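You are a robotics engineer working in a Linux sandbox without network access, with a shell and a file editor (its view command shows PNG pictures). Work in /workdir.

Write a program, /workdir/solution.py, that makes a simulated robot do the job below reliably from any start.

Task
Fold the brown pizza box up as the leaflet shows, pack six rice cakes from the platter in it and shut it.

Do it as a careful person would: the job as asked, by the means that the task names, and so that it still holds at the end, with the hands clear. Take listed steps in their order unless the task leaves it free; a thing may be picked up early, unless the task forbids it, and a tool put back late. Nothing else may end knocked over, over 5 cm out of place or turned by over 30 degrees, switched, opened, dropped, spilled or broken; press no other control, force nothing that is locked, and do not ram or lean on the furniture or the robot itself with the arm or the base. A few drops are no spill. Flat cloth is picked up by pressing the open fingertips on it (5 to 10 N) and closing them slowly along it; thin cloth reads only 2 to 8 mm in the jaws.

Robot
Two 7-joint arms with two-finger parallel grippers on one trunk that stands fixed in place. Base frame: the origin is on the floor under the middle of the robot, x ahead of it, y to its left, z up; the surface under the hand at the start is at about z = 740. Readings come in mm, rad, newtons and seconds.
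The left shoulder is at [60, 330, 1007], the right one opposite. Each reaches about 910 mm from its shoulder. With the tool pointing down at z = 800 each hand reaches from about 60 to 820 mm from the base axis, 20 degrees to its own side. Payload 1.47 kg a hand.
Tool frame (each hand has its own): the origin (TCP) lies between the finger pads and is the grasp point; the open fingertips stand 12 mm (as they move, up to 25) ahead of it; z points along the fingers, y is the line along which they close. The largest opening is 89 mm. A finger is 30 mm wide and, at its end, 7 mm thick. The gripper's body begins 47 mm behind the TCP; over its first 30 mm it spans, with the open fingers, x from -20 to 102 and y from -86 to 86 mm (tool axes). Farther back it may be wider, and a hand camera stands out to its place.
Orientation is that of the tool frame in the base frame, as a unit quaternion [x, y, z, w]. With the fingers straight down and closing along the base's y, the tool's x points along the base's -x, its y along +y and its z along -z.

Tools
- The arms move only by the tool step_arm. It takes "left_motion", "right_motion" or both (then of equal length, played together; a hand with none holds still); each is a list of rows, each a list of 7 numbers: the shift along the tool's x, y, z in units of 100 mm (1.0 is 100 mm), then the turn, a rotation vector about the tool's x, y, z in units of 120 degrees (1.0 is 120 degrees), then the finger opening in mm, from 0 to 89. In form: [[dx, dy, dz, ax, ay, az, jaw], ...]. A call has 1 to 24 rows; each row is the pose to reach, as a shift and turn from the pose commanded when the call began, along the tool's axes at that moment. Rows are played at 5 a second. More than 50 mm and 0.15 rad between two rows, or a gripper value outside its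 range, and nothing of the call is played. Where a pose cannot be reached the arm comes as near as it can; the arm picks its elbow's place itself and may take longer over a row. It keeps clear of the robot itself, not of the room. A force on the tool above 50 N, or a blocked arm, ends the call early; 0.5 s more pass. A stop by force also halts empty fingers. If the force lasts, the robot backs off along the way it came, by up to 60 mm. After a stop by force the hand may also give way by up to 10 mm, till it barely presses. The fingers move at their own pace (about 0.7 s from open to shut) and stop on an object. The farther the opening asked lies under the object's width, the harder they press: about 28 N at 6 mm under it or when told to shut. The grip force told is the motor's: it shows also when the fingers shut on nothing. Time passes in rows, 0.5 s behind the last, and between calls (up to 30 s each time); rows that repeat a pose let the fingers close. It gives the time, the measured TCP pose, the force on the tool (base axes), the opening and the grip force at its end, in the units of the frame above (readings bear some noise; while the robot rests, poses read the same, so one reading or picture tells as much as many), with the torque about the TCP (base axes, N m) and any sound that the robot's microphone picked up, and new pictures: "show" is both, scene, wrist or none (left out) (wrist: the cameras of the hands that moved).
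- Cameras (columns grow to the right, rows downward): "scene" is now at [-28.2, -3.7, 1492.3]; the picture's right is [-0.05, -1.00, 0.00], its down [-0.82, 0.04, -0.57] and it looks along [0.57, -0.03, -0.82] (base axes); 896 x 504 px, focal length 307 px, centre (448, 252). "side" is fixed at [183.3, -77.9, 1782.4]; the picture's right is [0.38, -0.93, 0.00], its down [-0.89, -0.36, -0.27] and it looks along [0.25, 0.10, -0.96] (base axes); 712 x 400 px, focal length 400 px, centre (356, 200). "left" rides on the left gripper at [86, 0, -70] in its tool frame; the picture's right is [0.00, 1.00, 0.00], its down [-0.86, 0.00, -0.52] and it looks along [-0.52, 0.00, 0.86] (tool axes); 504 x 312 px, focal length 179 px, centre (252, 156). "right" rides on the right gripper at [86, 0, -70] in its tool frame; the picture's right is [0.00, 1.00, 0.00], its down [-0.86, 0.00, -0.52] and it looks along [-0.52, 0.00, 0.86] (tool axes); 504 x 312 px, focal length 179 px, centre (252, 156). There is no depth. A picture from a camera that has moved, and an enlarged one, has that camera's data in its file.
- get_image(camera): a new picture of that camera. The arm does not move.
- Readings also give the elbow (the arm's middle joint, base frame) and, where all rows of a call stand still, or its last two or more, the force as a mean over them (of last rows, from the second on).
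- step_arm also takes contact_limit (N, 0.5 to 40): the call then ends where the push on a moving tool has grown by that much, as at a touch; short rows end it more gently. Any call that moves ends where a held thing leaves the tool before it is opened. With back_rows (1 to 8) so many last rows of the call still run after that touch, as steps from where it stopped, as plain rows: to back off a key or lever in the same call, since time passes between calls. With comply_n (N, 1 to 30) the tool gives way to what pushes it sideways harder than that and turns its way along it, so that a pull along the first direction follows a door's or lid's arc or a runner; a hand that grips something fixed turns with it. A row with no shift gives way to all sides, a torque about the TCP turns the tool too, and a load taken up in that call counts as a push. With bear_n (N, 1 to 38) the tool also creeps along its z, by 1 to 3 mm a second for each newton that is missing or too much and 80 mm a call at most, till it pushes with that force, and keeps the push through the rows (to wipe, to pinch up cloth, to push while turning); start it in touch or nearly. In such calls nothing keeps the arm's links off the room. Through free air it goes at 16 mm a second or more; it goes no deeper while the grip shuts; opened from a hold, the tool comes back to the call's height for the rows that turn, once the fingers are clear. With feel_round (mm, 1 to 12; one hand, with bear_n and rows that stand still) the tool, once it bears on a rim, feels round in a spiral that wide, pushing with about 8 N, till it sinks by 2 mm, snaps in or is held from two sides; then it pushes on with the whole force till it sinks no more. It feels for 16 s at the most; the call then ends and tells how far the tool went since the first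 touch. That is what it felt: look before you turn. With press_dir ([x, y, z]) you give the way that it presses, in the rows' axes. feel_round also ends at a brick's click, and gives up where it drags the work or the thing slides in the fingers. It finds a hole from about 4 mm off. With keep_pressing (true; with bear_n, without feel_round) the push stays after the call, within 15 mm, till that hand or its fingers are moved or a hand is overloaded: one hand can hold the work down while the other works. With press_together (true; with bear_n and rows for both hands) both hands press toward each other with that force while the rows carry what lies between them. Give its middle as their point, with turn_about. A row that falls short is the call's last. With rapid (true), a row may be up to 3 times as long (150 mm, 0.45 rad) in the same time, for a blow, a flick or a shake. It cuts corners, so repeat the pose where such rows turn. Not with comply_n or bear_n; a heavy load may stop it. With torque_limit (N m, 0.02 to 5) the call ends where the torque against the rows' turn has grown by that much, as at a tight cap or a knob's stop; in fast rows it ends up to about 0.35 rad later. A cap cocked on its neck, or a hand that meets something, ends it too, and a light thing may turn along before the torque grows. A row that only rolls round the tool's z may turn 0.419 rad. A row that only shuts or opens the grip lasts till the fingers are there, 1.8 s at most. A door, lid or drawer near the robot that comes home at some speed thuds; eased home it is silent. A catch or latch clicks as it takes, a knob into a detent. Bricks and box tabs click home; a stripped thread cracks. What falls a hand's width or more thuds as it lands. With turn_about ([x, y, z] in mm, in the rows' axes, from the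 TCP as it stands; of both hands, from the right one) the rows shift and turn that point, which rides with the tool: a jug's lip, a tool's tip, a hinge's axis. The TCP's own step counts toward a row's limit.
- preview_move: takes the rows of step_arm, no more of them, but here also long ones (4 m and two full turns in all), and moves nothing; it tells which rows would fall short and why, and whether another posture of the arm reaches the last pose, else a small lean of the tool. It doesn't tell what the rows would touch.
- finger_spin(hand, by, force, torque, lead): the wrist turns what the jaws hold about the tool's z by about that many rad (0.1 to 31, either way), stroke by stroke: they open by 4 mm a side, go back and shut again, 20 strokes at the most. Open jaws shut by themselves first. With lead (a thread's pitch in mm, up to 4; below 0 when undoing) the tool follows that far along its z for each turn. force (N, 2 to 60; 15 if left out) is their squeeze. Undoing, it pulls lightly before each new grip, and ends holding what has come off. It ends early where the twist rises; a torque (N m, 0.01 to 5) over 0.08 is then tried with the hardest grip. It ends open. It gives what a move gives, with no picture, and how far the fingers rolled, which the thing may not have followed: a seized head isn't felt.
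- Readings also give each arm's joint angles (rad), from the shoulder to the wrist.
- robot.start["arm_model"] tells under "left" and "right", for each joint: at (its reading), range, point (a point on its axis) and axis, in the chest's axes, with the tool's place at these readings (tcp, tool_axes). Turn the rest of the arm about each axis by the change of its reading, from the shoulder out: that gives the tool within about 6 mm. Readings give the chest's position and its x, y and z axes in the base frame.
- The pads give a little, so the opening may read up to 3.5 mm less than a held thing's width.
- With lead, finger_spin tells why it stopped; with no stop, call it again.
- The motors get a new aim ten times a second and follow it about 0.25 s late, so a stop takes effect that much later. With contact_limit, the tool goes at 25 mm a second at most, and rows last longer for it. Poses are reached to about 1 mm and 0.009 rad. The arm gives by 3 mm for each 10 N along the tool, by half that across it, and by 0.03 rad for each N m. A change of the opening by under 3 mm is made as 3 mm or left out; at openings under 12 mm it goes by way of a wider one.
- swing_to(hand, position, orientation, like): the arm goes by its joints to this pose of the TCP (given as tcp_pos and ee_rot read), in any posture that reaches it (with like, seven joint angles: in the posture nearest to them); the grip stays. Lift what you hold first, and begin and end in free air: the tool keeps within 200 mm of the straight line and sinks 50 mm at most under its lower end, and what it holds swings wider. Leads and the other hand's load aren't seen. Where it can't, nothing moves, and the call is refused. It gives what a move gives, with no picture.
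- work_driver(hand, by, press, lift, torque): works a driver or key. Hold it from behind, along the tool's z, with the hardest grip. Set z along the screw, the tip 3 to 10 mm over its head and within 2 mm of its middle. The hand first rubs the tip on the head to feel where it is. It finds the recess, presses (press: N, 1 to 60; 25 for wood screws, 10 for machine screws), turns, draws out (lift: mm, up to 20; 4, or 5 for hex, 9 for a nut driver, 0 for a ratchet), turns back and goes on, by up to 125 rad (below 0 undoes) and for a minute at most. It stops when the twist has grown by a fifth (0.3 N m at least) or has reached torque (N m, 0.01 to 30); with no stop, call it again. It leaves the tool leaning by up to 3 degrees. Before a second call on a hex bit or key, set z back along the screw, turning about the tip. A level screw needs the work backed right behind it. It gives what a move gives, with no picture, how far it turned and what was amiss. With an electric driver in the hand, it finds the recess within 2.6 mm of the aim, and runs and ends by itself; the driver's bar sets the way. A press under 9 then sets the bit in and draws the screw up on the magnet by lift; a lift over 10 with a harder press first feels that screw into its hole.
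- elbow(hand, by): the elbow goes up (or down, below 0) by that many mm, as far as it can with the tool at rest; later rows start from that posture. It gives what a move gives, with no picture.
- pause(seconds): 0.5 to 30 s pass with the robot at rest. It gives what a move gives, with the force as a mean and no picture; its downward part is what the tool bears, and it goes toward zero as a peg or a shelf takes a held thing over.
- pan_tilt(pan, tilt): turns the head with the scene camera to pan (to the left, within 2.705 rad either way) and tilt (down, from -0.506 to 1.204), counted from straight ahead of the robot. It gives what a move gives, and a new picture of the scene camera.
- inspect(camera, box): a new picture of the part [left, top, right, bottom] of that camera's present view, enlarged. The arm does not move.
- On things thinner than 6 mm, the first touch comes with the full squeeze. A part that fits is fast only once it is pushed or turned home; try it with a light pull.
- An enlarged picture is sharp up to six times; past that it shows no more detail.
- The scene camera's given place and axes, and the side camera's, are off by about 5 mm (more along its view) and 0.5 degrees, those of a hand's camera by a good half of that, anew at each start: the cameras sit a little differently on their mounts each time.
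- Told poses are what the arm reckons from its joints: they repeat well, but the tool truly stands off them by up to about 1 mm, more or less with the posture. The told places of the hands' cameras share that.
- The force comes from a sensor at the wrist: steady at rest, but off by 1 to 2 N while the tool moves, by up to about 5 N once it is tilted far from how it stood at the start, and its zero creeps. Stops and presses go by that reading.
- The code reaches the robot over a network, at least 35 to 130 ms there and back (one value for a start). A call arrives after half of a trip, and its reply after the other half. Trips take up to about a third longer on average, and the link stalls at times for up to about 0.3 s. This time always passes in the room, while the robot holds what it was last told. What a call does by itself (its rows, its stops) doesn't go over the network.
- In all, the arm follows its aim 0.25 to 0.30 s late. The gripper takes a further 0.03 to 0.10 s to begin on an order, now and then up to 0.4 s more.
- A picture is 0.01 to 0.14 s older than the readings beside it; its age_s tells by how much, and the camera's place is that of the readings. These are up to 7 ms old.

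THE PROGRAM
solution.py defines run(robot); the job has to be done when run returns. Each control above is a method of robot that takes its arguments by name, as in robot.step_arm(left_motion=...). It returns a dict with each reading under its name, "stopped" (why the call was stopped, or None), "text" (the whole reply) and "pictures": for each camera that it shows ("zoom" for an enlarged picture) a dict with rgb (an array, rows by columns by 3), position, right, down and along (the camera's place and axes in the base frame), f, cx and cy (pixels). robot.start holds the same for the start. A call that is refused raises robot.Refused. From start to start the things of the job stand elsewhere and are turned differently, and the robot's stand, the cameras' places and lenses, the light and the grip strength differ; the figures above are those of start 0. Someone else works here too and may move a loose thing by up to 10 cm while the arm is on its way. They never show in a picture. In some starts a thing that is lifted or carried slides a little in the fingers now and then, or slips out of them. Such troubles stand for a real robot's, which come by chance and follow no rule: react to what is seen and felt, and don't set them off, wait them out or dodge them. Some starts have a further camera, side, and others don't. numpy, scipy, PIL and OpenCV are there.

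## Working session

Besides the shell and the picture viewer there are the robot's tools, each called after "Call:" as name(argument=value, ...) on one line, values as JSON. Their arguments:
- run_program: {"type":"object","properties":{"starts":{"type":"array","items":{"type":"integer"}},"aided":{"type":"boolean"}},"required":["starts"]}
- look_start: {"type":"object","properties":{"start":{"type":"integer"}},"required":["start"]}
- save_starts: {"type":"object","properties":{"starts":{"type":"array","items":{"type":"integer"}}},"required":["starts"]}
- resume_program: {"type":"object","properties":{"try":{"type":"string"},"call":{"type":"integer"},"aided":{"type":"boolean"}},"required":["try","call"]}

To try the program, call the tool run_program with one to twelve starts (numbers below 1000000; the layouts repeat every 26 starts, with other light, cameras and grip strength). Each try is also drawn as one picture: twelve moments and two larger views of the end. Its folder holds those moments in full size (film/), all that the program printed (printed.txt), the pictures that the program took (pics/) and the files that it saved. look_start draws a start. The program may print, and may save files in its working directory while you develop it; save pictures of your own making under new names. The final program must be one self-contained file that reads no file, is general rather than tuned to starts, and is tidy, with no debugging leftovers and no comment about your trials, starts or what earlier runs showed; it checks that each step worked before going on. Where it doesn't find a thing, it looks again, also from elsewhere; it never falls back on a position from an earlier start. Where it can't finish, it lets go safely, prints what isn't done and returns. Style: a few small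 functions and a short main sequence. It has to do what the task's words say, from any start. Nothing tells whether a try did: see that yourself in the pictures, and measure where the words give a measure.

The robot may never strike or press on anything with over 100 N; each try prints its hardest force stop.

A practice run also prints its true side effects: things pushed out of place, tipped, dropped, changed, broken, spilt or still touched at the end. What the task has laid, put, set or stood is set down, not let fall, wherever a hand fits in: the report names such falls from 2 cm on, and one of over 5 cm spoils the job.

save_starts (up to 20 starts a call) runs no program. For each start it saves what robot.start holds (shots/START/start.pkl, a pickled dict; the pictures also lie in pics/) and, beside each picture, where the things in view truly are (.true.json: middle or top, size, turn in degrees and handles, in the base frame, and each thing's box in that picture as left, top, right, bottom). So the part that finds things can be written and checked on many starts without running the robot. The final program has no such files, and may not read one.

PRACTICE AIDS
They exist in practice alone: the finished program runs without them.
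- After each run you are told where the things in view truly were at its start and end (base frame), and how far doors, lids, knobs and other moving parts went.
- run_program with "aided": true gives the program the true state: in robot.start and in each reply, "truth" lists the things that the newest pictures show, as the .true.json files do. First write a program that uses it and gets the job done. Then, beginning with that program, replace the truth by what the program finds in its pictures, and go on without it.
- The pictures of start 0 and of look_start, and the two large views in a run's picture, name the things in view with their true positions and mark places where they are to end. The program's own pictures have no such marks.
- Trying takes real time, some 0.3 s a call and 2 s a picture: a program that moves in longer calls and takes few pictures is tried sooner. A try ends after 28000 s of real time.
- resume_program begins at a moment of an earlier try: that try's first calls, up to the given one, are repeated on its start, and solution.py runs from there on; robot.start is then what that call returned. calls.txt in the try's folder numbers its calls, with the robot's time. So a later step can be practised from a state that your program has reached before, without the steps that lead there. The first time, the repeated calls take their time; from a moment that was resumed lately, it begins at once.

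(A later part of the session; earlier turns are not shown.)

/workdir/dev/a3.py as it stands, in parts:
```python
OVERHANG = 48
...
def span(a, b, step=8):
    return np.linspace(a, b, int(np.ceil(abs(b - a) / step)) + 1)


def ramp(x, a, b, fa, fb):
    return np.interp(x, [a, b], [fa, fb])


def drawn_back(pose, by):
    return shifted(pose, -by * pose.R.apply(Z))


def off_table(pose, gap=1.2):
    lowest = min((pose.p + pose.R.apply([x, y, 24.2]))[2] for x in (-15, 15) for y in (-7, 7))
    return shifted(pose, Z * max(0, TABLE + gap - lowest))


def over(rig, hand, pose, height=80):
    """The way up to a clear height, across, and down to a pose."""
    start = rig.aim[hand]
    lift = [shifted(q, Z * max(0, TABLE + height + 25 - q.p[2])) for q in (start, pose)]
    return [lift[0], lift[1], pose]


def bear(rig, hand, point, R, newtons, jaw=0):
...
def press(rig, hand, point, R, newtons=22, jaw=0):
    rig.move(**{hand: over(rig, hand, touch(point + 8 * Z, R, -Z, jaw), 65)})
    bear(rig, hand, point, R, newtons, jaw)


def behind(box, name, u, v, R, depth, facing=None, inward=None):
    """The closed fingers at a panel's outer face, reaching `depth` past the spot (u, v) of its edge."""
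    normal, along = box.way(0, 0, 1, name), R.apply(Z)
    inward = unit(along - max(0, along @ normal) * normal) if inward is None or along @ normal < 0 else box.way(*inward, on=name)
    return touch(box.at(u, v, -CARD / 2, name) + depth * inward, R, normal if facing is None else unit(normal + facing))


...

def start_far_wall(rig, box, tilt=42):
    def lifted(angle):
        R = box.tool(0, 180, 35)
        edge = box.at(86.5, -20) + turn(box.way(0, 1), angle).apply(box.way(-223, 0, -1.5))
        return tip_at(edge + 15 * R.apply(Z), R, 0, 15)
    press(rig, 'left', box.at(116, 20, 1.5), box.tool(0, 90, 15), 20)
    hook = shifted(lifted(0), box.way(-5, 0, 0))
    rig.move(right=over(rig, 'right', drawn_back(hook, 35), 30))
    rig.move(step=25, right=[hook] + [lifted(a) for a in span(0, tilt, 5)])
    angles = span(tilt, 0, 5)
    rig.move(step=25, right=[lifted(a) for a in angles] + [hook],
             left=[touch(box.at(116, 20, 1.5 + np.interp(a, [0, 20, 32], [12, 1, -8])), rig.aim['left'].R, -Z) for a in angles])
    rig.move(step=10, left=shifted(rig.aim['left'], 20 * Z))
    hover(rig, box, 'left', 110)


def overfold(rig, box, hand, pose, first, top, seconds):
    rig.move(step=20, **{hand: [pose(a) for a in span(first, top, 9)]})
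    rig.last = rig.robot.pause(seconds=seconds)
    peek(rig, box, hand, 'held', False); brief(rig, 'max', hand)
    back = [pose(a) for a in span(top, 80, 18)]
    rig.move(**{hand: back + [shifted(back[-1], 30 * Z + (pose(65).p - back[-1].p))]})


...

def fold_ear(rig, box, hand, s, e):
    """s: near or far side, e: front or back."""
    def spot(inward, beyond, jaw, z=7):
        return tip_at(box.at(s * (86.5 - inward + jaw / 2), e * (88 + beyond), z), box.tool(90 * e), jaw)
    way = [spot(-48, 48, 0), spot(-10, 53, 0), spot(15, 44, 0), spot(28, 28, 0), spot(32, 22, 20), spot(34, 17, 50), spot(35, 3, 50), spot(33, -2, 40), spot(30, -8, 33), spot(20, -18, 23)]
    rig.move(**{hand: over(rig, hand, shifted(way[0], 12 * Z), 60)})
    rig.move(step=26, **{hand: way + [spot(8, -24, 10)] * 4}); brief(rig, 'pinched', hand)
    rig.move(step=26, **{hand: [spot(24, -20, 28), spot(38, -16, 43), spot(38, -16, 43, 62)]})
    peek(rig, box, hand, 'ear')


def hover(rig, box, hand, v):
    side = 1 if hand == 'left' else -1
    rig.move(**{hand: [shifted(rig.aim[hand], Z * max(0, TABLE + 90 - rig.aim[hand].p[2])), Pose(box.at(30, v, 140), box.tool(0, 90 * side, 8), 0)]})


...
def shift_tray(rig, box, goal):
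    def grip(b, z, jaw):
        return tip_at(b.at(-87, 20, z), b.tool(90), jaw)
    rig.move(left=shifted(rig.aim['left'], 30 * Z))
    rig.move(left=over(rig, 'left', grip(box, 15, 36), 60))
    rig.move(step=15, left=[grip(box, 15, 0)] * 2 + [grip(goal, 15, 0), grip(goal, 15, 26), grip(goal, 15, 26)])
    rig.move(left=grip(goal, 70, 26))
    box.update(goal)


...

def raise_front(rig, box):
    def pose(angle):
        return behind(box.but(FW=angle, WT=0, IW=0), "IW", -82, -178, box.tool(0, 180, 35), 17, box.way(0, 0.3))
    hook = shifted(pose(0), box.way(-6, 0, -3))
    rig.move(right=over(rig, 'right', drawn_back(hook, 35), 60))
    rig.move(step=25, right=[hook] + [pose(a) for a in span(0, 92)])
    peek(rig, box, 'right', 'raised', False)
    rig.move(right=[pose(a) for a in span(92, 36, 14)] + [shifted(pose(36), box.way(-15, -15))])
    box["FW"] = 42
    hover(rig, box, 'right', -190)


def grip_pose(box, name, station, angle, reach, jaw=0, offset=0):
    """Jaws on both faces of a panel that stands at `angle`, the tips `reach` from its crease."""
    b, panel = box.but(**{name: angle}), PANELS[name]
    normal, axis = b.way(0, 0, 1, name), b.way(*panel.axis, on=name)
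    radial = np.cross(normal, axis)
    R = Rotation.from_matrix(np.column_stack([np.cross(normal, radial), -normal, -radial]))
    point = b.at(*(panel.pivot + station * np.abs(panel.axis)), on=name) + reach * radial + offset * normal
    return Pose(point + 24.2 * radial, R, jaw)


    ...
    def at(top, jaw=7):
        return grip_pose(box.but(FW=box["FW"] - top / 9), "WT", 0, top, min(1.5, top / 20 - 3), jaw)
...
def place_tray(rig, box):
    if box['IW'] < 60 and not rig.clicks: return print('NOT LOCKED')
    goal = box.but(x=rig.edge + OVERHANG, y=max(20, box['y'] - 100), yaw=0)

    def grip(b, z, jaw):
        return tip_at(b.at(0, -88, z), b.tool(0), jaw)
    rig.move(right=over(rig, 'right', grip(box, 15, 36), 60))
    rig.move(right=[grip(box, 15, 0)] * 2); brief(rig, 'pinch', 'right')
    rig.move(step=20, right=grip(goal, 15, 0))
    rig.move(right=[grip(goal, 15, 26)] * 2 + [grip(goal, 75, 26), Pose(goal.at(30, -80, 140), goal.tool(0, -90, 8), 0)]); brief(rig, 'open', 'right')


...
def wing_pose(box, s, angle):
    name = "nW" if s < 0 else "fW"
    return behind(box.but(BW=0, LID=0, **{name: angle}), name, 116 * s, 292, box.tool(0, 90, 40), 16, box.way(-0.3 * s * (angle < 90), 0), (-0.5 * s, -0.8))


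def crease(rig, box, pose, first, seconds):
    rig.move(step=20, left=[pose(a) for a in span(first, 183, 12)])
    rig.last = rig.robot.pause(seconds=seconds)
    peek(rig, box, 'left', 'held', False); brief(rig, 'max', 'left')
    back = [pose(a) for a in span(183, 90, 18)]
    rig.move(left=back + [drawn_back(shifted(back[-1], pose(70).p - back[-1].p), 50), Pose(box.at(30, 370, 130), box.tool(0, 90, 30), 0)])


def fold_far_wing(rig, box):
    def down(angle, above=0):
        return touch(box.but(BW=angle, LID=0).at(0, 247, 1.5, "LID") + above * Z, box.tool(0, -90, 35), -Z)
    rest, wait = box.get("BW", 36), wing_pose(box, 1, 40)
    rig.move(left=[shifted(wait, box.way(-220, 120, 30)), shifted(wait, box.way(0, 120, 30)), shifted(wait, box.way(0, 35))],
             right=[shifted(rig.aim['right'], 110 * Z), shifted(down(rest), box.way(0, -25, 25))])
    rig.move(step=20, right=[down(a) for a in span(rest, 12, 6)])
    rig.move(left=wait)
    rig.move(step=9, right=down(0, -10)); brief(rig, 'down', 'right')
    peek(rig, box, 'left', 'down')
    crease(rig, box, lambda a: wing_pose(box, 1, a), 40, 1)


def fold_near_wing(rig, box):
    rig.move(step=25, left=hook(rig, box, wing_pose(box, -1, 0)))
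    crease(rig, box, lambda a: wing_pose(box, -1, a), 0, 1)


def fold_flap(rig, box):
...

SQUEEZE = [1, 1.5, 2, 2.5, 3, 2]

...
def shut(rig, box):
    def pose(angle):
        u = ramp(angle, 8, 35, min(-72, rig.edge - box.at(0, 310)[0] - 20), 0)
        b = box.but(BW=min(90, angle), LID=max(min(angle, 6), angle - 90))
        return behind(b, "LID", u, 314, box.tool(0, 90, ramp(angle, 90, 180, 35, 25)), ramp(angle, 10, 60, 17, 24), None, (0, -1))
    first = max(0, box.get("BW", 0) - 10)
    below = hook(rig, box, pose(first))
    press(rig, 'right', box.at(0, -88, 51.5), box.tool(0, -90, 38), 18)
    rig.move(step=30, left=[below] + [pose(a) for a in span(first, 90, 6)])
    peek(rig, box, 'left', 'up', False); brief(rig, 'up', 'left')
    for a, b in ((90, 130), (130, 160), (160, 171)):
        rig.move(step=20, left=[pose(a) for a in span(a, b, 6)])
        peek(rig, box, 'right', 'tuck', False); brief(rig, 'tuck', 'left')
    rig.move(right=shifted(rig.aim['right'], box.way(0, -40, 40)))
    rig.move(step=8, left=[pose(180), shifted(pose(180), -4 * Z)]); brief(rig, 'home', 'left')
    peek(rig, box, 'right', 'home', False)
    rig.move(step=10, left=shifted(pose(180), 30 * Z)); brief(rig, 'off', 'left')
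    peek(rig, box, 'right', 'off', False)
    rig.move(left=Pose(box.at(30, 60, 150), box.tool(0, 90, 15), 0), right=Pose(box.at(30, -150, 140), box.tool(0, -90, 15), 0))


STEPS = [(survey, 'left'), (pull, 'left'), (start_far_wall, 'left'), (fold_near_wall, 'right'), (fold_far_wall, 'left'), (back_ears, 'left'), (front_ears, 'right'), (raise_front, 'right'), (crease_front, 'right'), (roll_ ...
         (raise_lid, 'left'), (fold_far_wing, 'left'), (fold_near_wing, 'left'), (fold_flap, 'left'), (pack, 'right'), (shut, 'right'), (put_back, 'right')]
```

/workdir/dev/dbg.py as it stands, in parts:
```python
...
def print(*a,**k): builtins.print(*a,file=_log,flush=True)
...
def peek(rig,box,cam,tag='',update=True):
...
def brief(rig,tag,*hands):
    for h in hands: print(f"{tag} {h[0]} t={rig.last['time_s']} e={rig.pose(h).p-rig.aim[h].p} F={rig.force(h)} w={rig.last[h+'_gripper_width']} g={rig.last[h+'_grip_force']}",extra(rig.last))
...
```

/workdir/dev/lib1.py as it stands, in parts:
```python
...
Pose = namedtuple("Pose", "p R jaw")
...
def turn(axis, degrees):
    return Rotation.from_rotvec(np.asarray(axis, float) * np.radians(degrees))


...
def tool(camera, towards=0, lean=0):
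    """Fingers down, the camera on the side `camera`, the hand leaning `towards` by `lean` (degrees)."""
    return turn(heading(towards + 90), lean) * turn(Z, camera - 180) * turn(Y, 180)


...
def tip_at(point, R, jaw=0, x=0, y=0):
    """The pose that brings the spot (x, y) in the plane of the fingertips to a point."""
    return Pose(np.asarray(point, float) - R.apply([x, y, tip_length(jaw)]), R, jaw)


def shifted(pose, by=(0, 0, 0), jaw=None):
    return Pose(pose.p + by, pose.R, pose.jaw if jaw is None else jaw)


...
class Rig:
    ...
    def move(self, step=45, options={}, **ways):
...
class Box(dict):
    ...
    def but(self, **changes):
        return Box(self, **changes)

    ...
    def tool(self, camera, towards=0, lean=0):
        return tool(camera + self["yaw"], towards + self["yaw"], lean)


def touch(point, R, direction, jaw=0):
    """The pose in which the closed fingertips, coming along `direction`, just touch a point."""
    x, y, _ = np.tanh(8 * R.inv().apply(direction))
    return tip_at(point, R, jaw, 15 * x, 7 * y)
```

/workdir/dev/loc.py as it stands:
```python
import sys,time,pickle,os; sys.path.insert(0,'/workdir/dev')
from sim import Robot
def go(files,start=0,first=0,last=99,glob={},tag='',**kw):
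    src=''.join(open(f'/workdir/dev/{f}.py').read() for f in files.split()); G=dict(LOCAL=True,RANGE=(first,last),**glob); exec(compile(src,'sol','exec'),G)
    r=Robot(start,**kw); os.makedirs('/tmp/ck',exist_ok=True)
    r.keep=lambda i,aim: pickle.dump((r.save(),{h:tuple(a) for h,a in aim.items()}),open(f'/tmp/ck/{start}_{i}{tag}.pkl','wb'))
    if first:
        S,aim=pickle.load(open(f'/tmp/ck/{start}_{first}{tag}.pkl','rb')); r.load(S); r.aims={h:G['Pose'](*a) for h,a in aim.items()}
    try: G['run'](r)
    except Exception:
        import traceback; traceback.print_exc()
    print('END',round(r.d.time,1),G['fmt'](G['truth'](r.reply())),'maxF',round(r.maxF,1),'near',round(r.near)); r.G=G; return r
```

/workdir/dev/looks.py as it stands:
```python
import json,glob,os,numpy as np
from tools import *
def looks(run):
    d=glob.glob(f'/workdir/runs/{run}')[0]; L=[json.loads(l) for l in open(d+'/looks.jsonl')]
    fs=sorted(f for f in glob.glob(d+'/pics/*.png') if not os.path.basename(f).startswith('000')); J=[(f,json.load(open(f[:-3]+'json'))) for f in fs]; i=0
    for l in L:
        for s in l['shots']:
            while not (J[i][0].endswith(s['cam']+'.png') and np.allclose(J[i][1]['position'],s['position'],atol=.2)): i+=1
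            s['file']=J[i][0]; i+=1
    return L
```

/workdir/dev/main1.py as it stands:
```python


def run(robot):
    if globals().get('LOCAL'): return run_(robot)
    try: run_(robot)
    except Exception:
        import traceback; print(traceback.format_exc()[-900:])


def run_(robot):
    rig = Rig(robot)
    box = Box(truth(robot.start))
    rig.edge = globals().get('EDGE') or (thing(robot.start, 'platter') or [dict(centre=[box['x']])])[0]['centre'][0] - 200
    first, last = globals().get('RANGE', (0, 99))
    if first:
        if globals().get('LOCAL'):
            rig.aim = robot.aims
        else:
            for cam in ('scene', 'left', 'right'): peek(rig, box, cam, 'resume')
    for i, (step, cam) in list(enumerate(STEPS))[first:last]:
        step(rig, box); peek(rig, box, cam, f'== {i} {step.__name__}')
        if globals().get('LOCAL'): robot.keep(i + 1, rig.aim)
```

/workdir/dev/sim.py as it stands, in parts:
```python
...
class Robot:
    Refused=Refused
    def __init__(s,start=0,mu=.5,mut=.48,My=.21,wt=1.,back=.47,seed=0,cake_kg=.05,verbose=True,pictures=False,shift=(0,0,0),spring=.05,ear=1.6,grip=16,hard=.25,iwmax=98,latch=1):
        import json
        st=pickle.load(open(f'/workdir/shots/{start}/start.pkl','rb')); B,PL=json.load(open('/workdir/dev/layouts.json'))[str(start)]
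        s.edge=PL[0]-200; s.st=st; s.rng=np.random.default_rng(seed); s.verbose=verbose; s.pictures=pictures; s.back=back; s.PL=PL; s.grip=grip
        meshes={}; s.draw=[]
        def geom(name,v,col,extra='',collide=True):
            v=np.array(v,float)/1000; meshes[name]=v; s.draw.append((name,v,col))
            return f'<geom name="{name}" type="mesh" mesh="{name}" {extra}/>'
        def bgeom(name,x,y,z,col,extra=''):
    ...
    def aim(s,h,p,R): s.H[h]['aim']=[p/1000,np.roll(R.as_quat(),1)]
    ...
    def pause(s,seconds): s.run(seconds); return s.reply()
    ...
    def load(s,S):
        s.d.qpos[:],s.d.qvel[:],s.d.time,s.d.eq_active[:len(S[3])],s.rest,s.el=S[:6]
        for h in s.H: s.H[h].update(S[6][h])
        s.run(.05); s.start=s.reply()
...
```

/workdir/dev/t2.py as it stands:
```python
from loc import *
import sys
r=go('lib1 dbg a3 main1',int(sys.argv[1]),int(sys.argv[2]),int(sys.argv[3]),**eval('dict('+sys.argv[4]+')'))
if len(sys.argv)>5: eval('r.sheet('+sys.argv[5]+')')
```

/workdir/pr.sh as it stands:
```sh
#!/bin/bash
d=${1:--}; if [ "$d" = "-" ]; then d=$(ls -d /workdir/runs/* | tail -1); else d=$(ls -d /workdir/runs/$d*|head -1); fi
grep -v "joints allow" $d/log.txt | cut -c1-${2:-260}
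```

```bash
cd /workdir/dev; python3 - <<'E'
s=open('a3.py').read()
def sub(name,nxt,new):
    global s
    a=s.index('def '+name+'('); b=s.index(nxt,a)
    s=s[:a]+new+'\n\n'+s[b:]
sub('start_far_wall','def overfold','''def bend_far_panel(rig, box, spot, near, tilt):
    def lifted(angle):
        R = box.tool(0, 180, 35)
        edge = box.at(86.5, -20) + turn(box.way(0, 1), angle).apply(box.way(near - 86.5, 0, -1.5))
        return tip_at(edge + 15 * R.apply(Z), R, 0, 15)
    press(rig, 'left', box.at(*spot, 1.5), box.tool(0, 90, 15), 20)
    hook = shifted(lifted(0), box.way(-5, 0, 0))
    rig.move(right=over(rig, 'right', drawn_back(hook, 35), 70))
    rig.move(step=25, right=[hook] + [lifted(a) for a in span(0, tilt, 5)])
    peek(rig, box, 'left', 'tilted', False)
    angles = span(tilt, 0, 5)
    rig.move(step=25, right=[lifted(a) for a in angles] + [hook],
             left=[touch(box.at(*spot, 1.5 + np.interp(a / tilt, [0, 0.48, 0.76], [13, 1, -8])), rig.aim['left'].R, -Z) for a in angles])
    rig.move(step=10, left=shifted(rig.aim['left'], 20 * Z))


def start_far_wall(rig, box):
    bend_far_panel(rig, box, (116, 20), -136.5, 44)
    hover(rig, box, 'left', 110)


def start_far_wing(rig, box):
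    bend_far_panel(rig, box, (108, 240), -88, 52)
    rig.move(right=drawn_back(rig.aim['right'], 40))
    hover(rig, box, 'left', 220)
    hover(rig, box, 'right', -60)
''')
sub('fold_ear','def hover','''def fold_ear(rig, box, hand, s, e):
    """s: near or far side, e: front or back."""
    def spot(inward, beyond, jaw=0, z=7):
        return tip_at(box.at(s * (86.5 - inward), e * (88 + beyond), z), box.tool(90 * e), jaw)

    def opening(inward, beyond, first, second):
        return [spot(inward, beyond, first), spot(inward, beyond, first)._replace(jaw=second)]
    way = [spot(-48, 48), spot(-10, 53), spot(15, 44), *opening(27, 28, 0, 24), *opening(19, 23, 24, 50), spot(9, 17, 50), spot(10, 3, 50), spot(13, -2, 40), spot(13, -8, 33), spot(8, -18, 23)]
    rig.move(**{hand: over(rig, hand, shifted(way[0], 12 * Z), 60)})
    rig.move(step=26, **{hand: way + [spot(3, -24, 10)] * 4}); brief(rig, 'pinched', hand)
    rig.move(step=26, **{hand: [spot(3, -24, 10)._replace(jaw=43), spot(16, -16, 43), spot(16, -16, 43, 62)]})
    peek(rig, box, hand, 'ear')
''')
sub('raise_front','def grip_pose','''def raise_front(rig, box):
    def pose(angle):
        return behind(box.but(FW=angle, WT=0, IW=0), "IW", -82, -178, box.tool(0, 180, 35), 17, box.way(0, 0.3))
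    if box.at(-82, -178)[0] > rig.edge - 24:
        shift_tray(rig, box, box.but(x=rig.edge + OVERHANG - 2, yaw=0)); peek(rig, box, 'right', 'shifted')
        press(rig, 'left', box.at(0, 45, 1.5), box.tool(0, 90, 38))
    hook = shifted(pose(0), box.way(-6, 0, -3))
    rig.move(right=over(rig, 'right', drawn_back(hook, 35), 60))
    rig.move(step=25, right=[hook] + [pose(a) for a in span(0, 92)])
    peek(rig, box, 'right', 'raised', False)
    rig.move(right=[pose(a) for a in span(92, 36, 14)] + [shifted(pose(36), box.way(-15, -15))])
    box["FW"] = 42
    hover(rig, box, 'right', -190)
''')
s=s.replace("rig.move(step=15, left=[grip(box, 15, 0)] * 2 + [grip(goal, 15, 0), grip(goal, 15, 26), grip(goal, 15, 26)])","rig.move(step=15, left=[grip(box, 15, 36)._replace(jaw=0), grip(box, 15, 0), grip(goal, 15, 0), grip(goal, 15, 0), grip(goal, 15, 0)._replace(jaw=26)])")
s=s.replace("goal = box.but(x=rig.edge + OVERHANG, y=max(20, box['y'] - 100), yaw=0)","goal = box.but(x=rig.edge + 42, y=max(-30, rig.home['y'] - 122), yaw=2)")
s=s.replace("rig.move(right=[grip(box, 15, 0)] * 2); brief(rig, 'pinch', 'right')","rig.move(right=[grip(box, 15, 36)._replace(jaw=0), grip(box, 15, 0)]); brief(rig, 'pinch', 'right'); peek(rig, box, 'right', 'pinch', False)")
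s=s.replace("rig.move(right=[grip(goal, 15, 26)] * 2 + [grip(goal, 75, 26),","rig.move(right=[grip(goal, 15, 0)._replace(jaw=26), grip(goal, 75, 26),")
s=s.replace("if box['IW'] < 60 and not rig.clicks: return print('NOT LOCKED')","if box['IW'] < 60 and not rig.clicks: raise RuntimeError('NOT LOCKED')")
sub('crease','def fold_near_wing','''def crease(rig, box, pose, first, seconds):
    rig.move(step=20, left=[pose(a) for a in span(first, 177, 12)])
    rig.last = rig.robot.pause(seconds=seconds)
    peek(rig, box, 'left', 'held', False); brief(rig, 'max', 'left')
    back = [pose(a) for a in span(177, 90, 18)]
    rig.move(left=back + [drawn_back(shifted(back[-1], pose(70).p - back[-1].p), 50), Pose(box.at(30, 370, 130), box.tool(0, 90, 30), 0)])


def lay_lid(rig, box):
    R, rest = box.tool(0, -90, 33), box.get("BW", 28)

    def down(angle):
        return touch(box.but(BW=angle, LID=0).at(0, 228, 1.5, "LID"), R, -Z)
    rig.move(left=Pose(box.at(30, 400, 150), box.tool(0, 90, 30), 0), right=[shifted(rig.aim['right'], 110 * Z), shifted(down(rest), box.way(0, -25, 30))])
    rig.move(step=20, right=[down(a) for a in span(rest + 5, 3, 6)])
    bear(rig, 'right', box.at(0, 228, 1.5), R, 24)


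def fold_far_wing(rig, box):
    def pose(angle):
        return off_table(wing_pose(box, 1, angle))
    start = shifted(pose(20), box.way(18, 5))
    rig.move(step=30, left=[shifted(start, Z * z) for z in (70, 14, 6, 2, 0)])
    peek(rig, box, 'left', 'ready', False)
    crease(rig, box, pose, 20, 1)
''')
s=s.replace("u = ramp(angle, 8, 35, min(-72, rig.edge - box.at(0, 310)[0] - 20), 0)\n        b = box.but(BW=min","u = 0\n        b = box.but(BW=min")
s=s.replace("first = max(0, box.get(\"BW\", 0) - 10)","first = max(10, box.get(\"BW\", 0) - 8)")
s=s.replace("SQUEEZE = [1, 1.5, 2, 2.5, 3, 2]","SQUEEZE = [3, 3, 3.5, 3.5, 4, 2.5]")
s=s.replace("(place_tray, 'right'),\n         (raise_lid, 'left'), (fold_far_wing","(place_tray, 'right'),\n         (start_far_wing, 'left'), (raise_lid, 'left'), (lay_lid, 'left'), (fold_far_wing")
open('a3.py','w').write(s)
s=open('main1.py').read()
s=s.replace("    if first:\n","    rig.home = dict(globals().get('HOME') or box)\n    if first:\n",1)
open('main1.py','w').write(s)
s=open('sim.py').read(); s=s.replace('iwmax=98','iwmax=172'); open('sim.py','w').write(s)
E
cat > flt.sh <<'E'
#!/bin/bash
cut -c1-190 | grep -v "hands 0 mm" | sed -e 's/ [nf][SFB]E*=[0-9-]*//g; s/ w=-*0\.[0-9] g=[0-9.]*//' | grep -v -E "^(more|   more|   cake|grip|set|press|   pressed|\[\()"
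E
chmod +x flt.sh; time python3 t2.py 0 0 99 "" 2>&1 | ./flt.sh
```

```text
   == 0 survey t=6.4: x=463 y=117 yaw=0.0
   == 1 pull t=13.3: x=352 y=118 yaw=-0.4
   tilted t=22.2: x=375 y=94 yaw=-0.0 tilt=42 BW=15 LID=4 fW=5
   == 2 start_far_wall t=27.4: x=355 y=117 yaw=0.2
  [sim 34.3] hands 20 mm apart: leftk1 rightcam
   held t=42.8: x=358 y=117 yaw=0.3
max r t=42.8 e=[-7.2 -0.1  8.7] F=[-18.2  -0.1  21.9] 
  [sim 43.2] hands 20 mm apart: leftk1 rightcam
   == 3 fold_near_wall t=46.8: x=358 y=117 yaw=0.4 BW=2
   held t=65.2: x=356 y=116 yaw=1.1
max l t=65.2 e=[ 8.1  0.3 10.4] F=[20.1  0.8 26. ] 
   == 4 fold_far_wall t=69.0: x=356 y=116 yaw=1.2
pinched l t=76.7 e=[-0.7  0.9  0. ] F=[-1.8  2.   0.1] w=10.4 g=2.6 
   ear t=78.4: x=355 y=116 yaw=1.4
  [sim 80.9] lefte1 touches nBE 2.9 N
pinched l t=84.7 e=[0.7 0.9 0. ] F=[1.8 2.  0.1] w=10.4 g=2.6 
   ear t=86.5: x=356 y=115 yaw=0.8
   == 5 back_ears t=89.5: x=356 y=115 yaw=0.8
   shifted t=98.2: x=349 y=116 yaw=0.3
   held t=103.2: x=349 y=116 yaw=0.3 BW=2
pinched r t=110.9 e=[-0.7 -0.8  0. ] F=[-1.8 -1.9  0.1] w=10.4 g=2.6 
   ear t=112.6: x=348 y=116 yaw=-0.0 BW=2
pinched r t=119.1 e=[ 0.7 -0.8  0. ] F=[ 1.8 -2.   0.1] w=10.4 g=2.6 
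   ear t=120.9: x=349 y=117 yaw=0.3 BW=2
   == 6 front_ears t=123.9: x=349 y=117 yaw=0.3 BW=2
   raised t=129.7: x=354 y=117 yaw=3.5 FW=91 WT=3 IW=2 BW=2
   == 7 raise_front t=133.3: x=354 y=117 yaw=3.7 FW=44
  [sim 138.5] right fingers curl [0, 12]
   max t=140.8: x=354 y=117 yaw=3.7 FW=33 WT=80 IW=14 BW=2
max r t=140.8 e=[-0.   0.2  3.4] F=[-0.1  1.5  7.8] w=7.8 g=4.5 
  [sim 141.7] right fingers curl [0, 11]
   == 8 crease_front t=143.7: x=354 y=117 yaw=3.7 FW=40 WT=41 IW=3 BW=2
over r t=149.3 e=[ 0.2 -2.5  7.9] F=[ 0.4 -6.2 19.4] 
   over t=149.3: x=354 y=117 yaw=3.7 FW=92 WT=72 IW=11
   let go t=151.8: x=354 y=117 yaw=3.7 FW=91 WT=79 IW=11
  [sim 152.1] hands 11 mm apart: leftt1 rightp0
taken l t=153.2 e=[ 0.  -0.2  3.7] F=[ 0.  -0.6  8.7] 
taken r t=153.2 e=[ 0.  -0.1  2.7] F=[ 0.  -0.2  6.7] 
  [sim 153.5] hands 6 mm apart: leftp1 rightp0
backed l t=155.6 e=[0.  0.3 3.2] F=[-0.1  0.8  8. ] 
backed r t=155.6 e=[ 0.  -0.3  0.1] F=[ 0.  -0.5  0.1] 
   backed t=155.6: x=354 y=117 yaw=3.7 FW=90 WT=90 IW=16
tucked l t=158.0 e=[-0.2  2.9  2.6] F=[-0.5  7.3  6.2] 
tucked r t=158.0 e=[ 0.1 -1.5  0.1] F=[ 0.3 -3.8  0.2] 
   tucked t=158.0: x=354 y=119 yaw=3.8 FW=89 WT=98 IW=63 BW=2
  [sim 159.6] hands 19 mm apart: leftc1 rightt0
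SOUND 161.7 ['sound: click']
  [sim 162.1] hands 10 mm apart: leftc1 rightt0
   == 9 roll_front t=167.8: x=354 y=119 yaw=3.9 FW=89 WT=90 IW=89
pinch r t=170.5 e=[ 0.  -0.1  0.3] F=[-0.  -0.1  0.7] w=9.6 g=16 
   pinch t=170.5: x=354 y=120 yaw=3.9 FW=89 WT=90 IW=90
open r t=174.2 e=[-0.2 -0.1 -0.2] F=[0. 0. 0.] 
   == 10 place_tray t=174.2: x=342 y=-4 yaw=2.0 FW=89 WT=90 IW=89
   tilted t=182.8: x=392 y=-18 yaw=4.8 tilt=38 FW=89 WT=90 IW=89 BW=11 LID=10 fW=32
   == 11 start_far_wing t=191.0: x=362 y=-11 yaw=6.1 FW=89 WT=90 IW=89 fW=14
  [sim 197.7] leftcam touches FL 3.8 N
  [sim 198.1] leftcam touches FL 4.8 N
   raised t=200.6: x=362 y=-11 yaw=6.1 FW=89 WT=90 IW=89 BW=85 LID=12 fW=14 FL=-24
  [sim 201.9] leftcam touches FL 0.5 N
   == 12 raise_lid t=203.0: x=362 y=-11 yaw=6.1 FW=89 WT=90 IW=89 BW=36 fW=14 FL=-24
   == 13 lay_lid t=208.8: x=361 y=-11 yaw=6.1 tilt=22 FW=89 WT=90 IW=89 BW=22 fW=14
   ready t=211.6: x=361 y=-10 yaw=6.1 tilt=22 FW=89 WT=90 IW=89 BW=22 fW=14
   held t=216.2: x=362 y=-12 yaw=7.9 tilt=22 FW=89 WT=90 IW=89 BW=22 fW=169
max l t=216.2 e=[2.  0.3 3.9] F=[4.7 0.8 9.7] 
   == 14 fold_far_wing t=219.1: x=362 y=-12 yaw=7.9 tilt=22 FW=89 WT=90 IW=89 BW=22 fW=93
   held t=226.8: x=363 y=-13 yaw=7.7 tilt=22 FW=89 WT=90 IW=89 BW=22 nW=172 fW=93
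max l t=226.8 e=[-1.9 -0.2  5.1] F=[-4.5 -0.3 12.9] 
   == 15 fold_near_wing t=229.9: x=363 y=-13 yaw=7.7 tilt=22 FW=89 WT=90 IW=89 BW=22 nW=96 fW=93
   held t=245.0: x=364 y=-14 yaw=7.8 tilt=22 FW=89 WT=90 IW=89 BW=22 nW=96 fW=93 FL=170
max l t=245.0 e=[-0.1  0.6  3.4] F=[-0.2  1.4  8.6] 
   == 16 fold_flap t=247.7: x=364 y=-14 yaw=7.8 tilt=22 FW=89 WT=90 IW=89 BW=22 nW=96 fW=93 FL=101
   before t=252.5: x=365 y=-15 yaw=7.8 FW=89 WT=90 IW=89 BW=23 nW=96 fW=93 FL=101
   == 17 pack t=297.2: x=365 y=-15 yaw=7.8 FW=89 WT=90 IW=89 BW=23 nW=96 fW=93 FL=101
   up t=305.9: x=365 y=-15 yaw=7.8 FW=89 WT=96 IW=84 BW=84 LID=13 nW=95 fW=93 FL=101
up l t=305.9 e=[-0.1  0.8 -0.2] F=[-0.2  1.4 -0.5] 
   tuck t=308.1: x=365 y=-15 yaw=7.8 FW=89 WT=96 IW=83 BW=90 LID=39 nW=95 fW=93 FL=101
tuck l t=308.1 e=[-0.   0.5  0.6] F=[0.  0.9 1.1] 
   tuck t=310.0: x=365 y=-15 yaw=7.8 FW=89 WT=96 IW=83 BW=91 LID=69 nW=95 fW=93 FL=105
tuck l t=310.0 e=[-0.1  0.9  0.9] F=[-0.3  2.2  2. ] 
   tuck t=311.2: x=365 y=-15 yaw=7.8 FW=89 WT=97 IW=83 BW=90 LID=80 nW=95 fW=93 FL=122
tuck l t=311.2 e=[-0.3  1.8  3.2] F=[-0.6  4.5  7.7] 
SOUND 313.6 ['sound: click']
home l t=313.6 e=[-0.   0.3  4.2] F=[-0.1  0.7 10.4] ['sound: click']
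   home t=313.6: x=365 y=-15 yaw=7.8 FW=89 WT=91 IW=88 BW=90 LID=90 nW=95 fW=93 FL=101
off l t=315.0 e=[-0.   0.  -0.1] F=[0. 0. 0.] 
   off t=315.0: x=365 y=-15 yaw=7.8 FW=89 WT=91 IW=88 BW=90 LID=90 nW=95 fW=93 FL=101
   == 18 shut t=316.3: x=365 y=-15 yaw=7.8 FW=89 WT=91 IW=88 BW=90 LID=90 nW=95 fW=93 FL=101
   == 19 put_back t=323.4: x=458 y=118 yaw=0.1 FW=89 WT=91 IW=88 BW=90 LID=90 nW=95 fW=93 FL=101
END 323.5 x=458 y=118 yaw=0.1 FW=89 WT=91 IW=88 BW=90 LID=90 nW=95 fW=93 FL=101 maxF 33.5 near 0
real	1m12.705s
user	1m12.484s
sys	0m0.178s
```

```bash
cd /workdir; ./pr.sh 023_start11 700 | grep "joint 1" | head -2; cd dev; python3 - <<'E'
from looks import *
import pickle
print(pickle.load(open('/workdir/shots/11/start.pkl','rb'))['arm_model']['right']['range'])
for run in ('023_start11','023_start16','023_start3'):
    print(run)
    for l in looks(run):
        if l['tag'].startswith(('== 0','== 2','== 4','== 6','== 9','== 11','down','== 13','== 14')):
            r=l['readings']; print(l['tag'][:14].ljust(14),np.round(r['right_joint angles'],2),np.round(r['right_tcp_pos']),'| L',np.round(r['left_joint angles'],2))
E
```

```text
max r t=151.6 e=[ 1.4 -0.9  2.8] F=[-3.3 -0.1  4.5] w=3.7 g=11.6 ['right hand out of reach, approached as far as the arm can: row 16 (row 16: joint 1 at its end (1 is at the shoulder); short by 3.0 mm and 0.035 rad)']
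SHORT/STOP ['right'] None [array([  5. , -39.7,  63.3])] ['right hand out of reach, approached as far as the arm can: row 1 (row 1: joint 1 at its end (1 is at the shoulder); short by 17.0 mm and 0.0 rad)']
[[-3.05433, 3.05433], [-2.02458, 2.05949], [-3.05433, 3.05433], [-0.05236, 3.15905], [-3.05433, 3.05433], [-1.65806, 3.10669], [-3.05433, 3.05433]]
023_start11
== 0 survey    [ 0.25 -0.04  0.31  2.39  0.24  0.31  0.35] [500. -54. 930.] | L [-0.33 -0.26  0.46  2.53  0.76  0.55 -0.47]
== 2 start_far [-0.43 -0.77  2.07  2.57  0.22  0.27  1.54] [190.  45. 739.] | L [ 1.24 -0.45 -0.86  2.62 -0.29  0.78  0.62]
== 4 fold_far_ [-0.16  0.5   0.95  2.4   1.48  0.14 -0.86] [365.  20. 764.] | L [ 1.46 -0.53 -1.08  2.58 -0.47  0.83  0.78]
== 6 front_ear [ 0.13 -0.13  0.52  2.45  0.26  0.73  0.45] [380. -66. 882.] | L [ 2.46 -0.22 -2.05  2.7   1.42  0.43 -0.97]
== 9 roll_fron [ 2.34 -1.24 -1.38  2.27 -1.18  1.36  1.44] [390. -45. 881.] | L [ 2.37  0.68 -2.09  2.6   0.85  1.07 -0.25]
== 11 raise_li [ 2.44 -1.59 -1.82  2.33 -1.73  0.78  1.52] [346.  66. 764.] | L [ 1.36  0.78 -2.26  2.91  0.78  1.68 -1.43]
down           [ 3.06 -1.53 -1.56  1.86 -1.61  0.96  1.7 ] [329. 251. 861.] | L [ 1.64 -0.62 -2.09  2.43  0.19  0.66 -0.53]
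== 13 fold_nea [ 3.06 -1.53 -1.56  1.86 -1.6   0.96  1.7 ] [329. 251. 861.] | L [-0.26 -0.67 -1.27  3.03 -0.17  1.32 -0.67]
== 14 fold_fla [ 3.06 -1.53 -1.57  1.86 -1.6   0.96  1.7 ] [329. 251. 861.] | L [ 0.02 -0.84 -0.83  2.92 -0.09  1.02 -0.21]
023_start16
== 0 survey    [-0.38 -0.16  0.86  2.44  0.6   0.38 -0.02] [ 500. -104.  929.] | L [-0.58 -0.3   0.83  2.5   0.87  0.55 -0.42]
== 2 start_far [-0.3  -0.74  2.03  2.73  0.33  0.19  1.48] [191.  -4. 738.] | L [ 0.33 -0.22  0.18  2.56  0.24  0.75  0.34]
== 4 fold_far_ [ 0.01  0.3   0.63  2.5   1.53  0.39 -0.91] [366. -29. 764.] | L [ 0.58 -0.2  -0.08  2.54  0.15  0.73  0.43]
== 6 front_ear [ 0.17 -0.22  0.37  2.54  0.29  0.75  0.32] [ 379. -115.  882.] | L [ 2.27 -0.71 -1.86  2.79  0.33 -0.09 -0.08]
== 9 roll_fron [ 1.68 -0.29 -1.1   2.47 -0.21  0.74  0.69] [389. -92. 881.] | L [ 1.13 -0.35 -0.67  2.61 -0.14  0.74  0.64]
== 11 raise_li [ 2.55 -0.66 -2.01  2.67  0.04 -0.06  0.26] [355. -19. 764.] | L [ 0.39 -1.09 -1.25  3.04 -0.32  1.16  0.03]
down           [ 3.05 -1.24 -2.    1.95 -1.58  0.45  1.83] [343. 208. 768.] | L [ 1.65 -1.   -1.95  2.44 -0.5   0.55  0.11]
== 13 fold_nea [ 3.05 -1.25 -2.    1.94 -1.58  0.45  1.81] [346. 208. 764.] | L [ 0.95 -0.97 -1.32  2.66 -0.5   1.    0.18]
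== 14 fold_fla [ 3.05 -1.25 -2.    1.94 -1.57  0.45  1.81] [346. 207. 764.] | L [ 0.93 -1.02 -1.32  2.68 -0.54  0.99  0.24]
023_start3
== 0 survey    [ 1.04  0.35 -0.54  1.94  0.55  0.46  0.13] [600.  -4. 929.] | L [ 0.68  0.1  -0.71  2.18  0.7   0.61 -0.54]
== 2 start_far [ 1.63  0.49 -0.42  2.26 -1.06  0.45  2.25] [290.  96. 739.] | L [ 1.62 -0.19 -1.42  2.35 -0.08  0.79  0.26]
== 4 fold_far_ [ 0.43  0.56  0.28  2.05  1.26  0.42 -0.55] [464.  71. 763.] | L [ 1.79 -0.34 -1.56  2.31 -0.28  0.82  0.44]
== 6 front_ear [ 0.79  0.24 -0.21  2.02  0.23  0.82  0.42] [485. -16. 882.] | L [ 1.86 -1.14 -1.95  2.47 -0.94  0.46  0.62]
== 9 roll_fron [ 1.23  0.37 -0.67  1.92  0.45  0.9   0.27] [492.   6. 881.] | L [ 1.72 -0.76 -1.47  2.32 -0.75  1.01  0.77]
== 11 raise_li [ 0.99  0.57 -0.3   2.02  1.4   0.63 -0.52] [456.  83. 763.] | L [ 0.77 -1.34 -1.48  2.67 -0.72  1.22  0.19]
down           [ 1.16  0.98 -0.26  1.32  1.14  0.58  0.09] [442. 311. 769.] | L [ 1.67 -1.45 -1.82  1.91 -0.83  1.05  0.21]
== 13 fold_nea [ 1.15  0.99 -0.26  1.31  1.14  0.58  0.09] [445. 310. 764.] | L [ 1.25 -1.26 -1.51  2.2  -0.78  1.27  0.26]
== 14 fold_fla [ 1.15  0.99 -0.26  1.31  1.13  0.59  0.09] [445. 309. 764.] | L [ 1.27 -1.28 -1.51  2.21 -0.8   1.25  0.32]
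```

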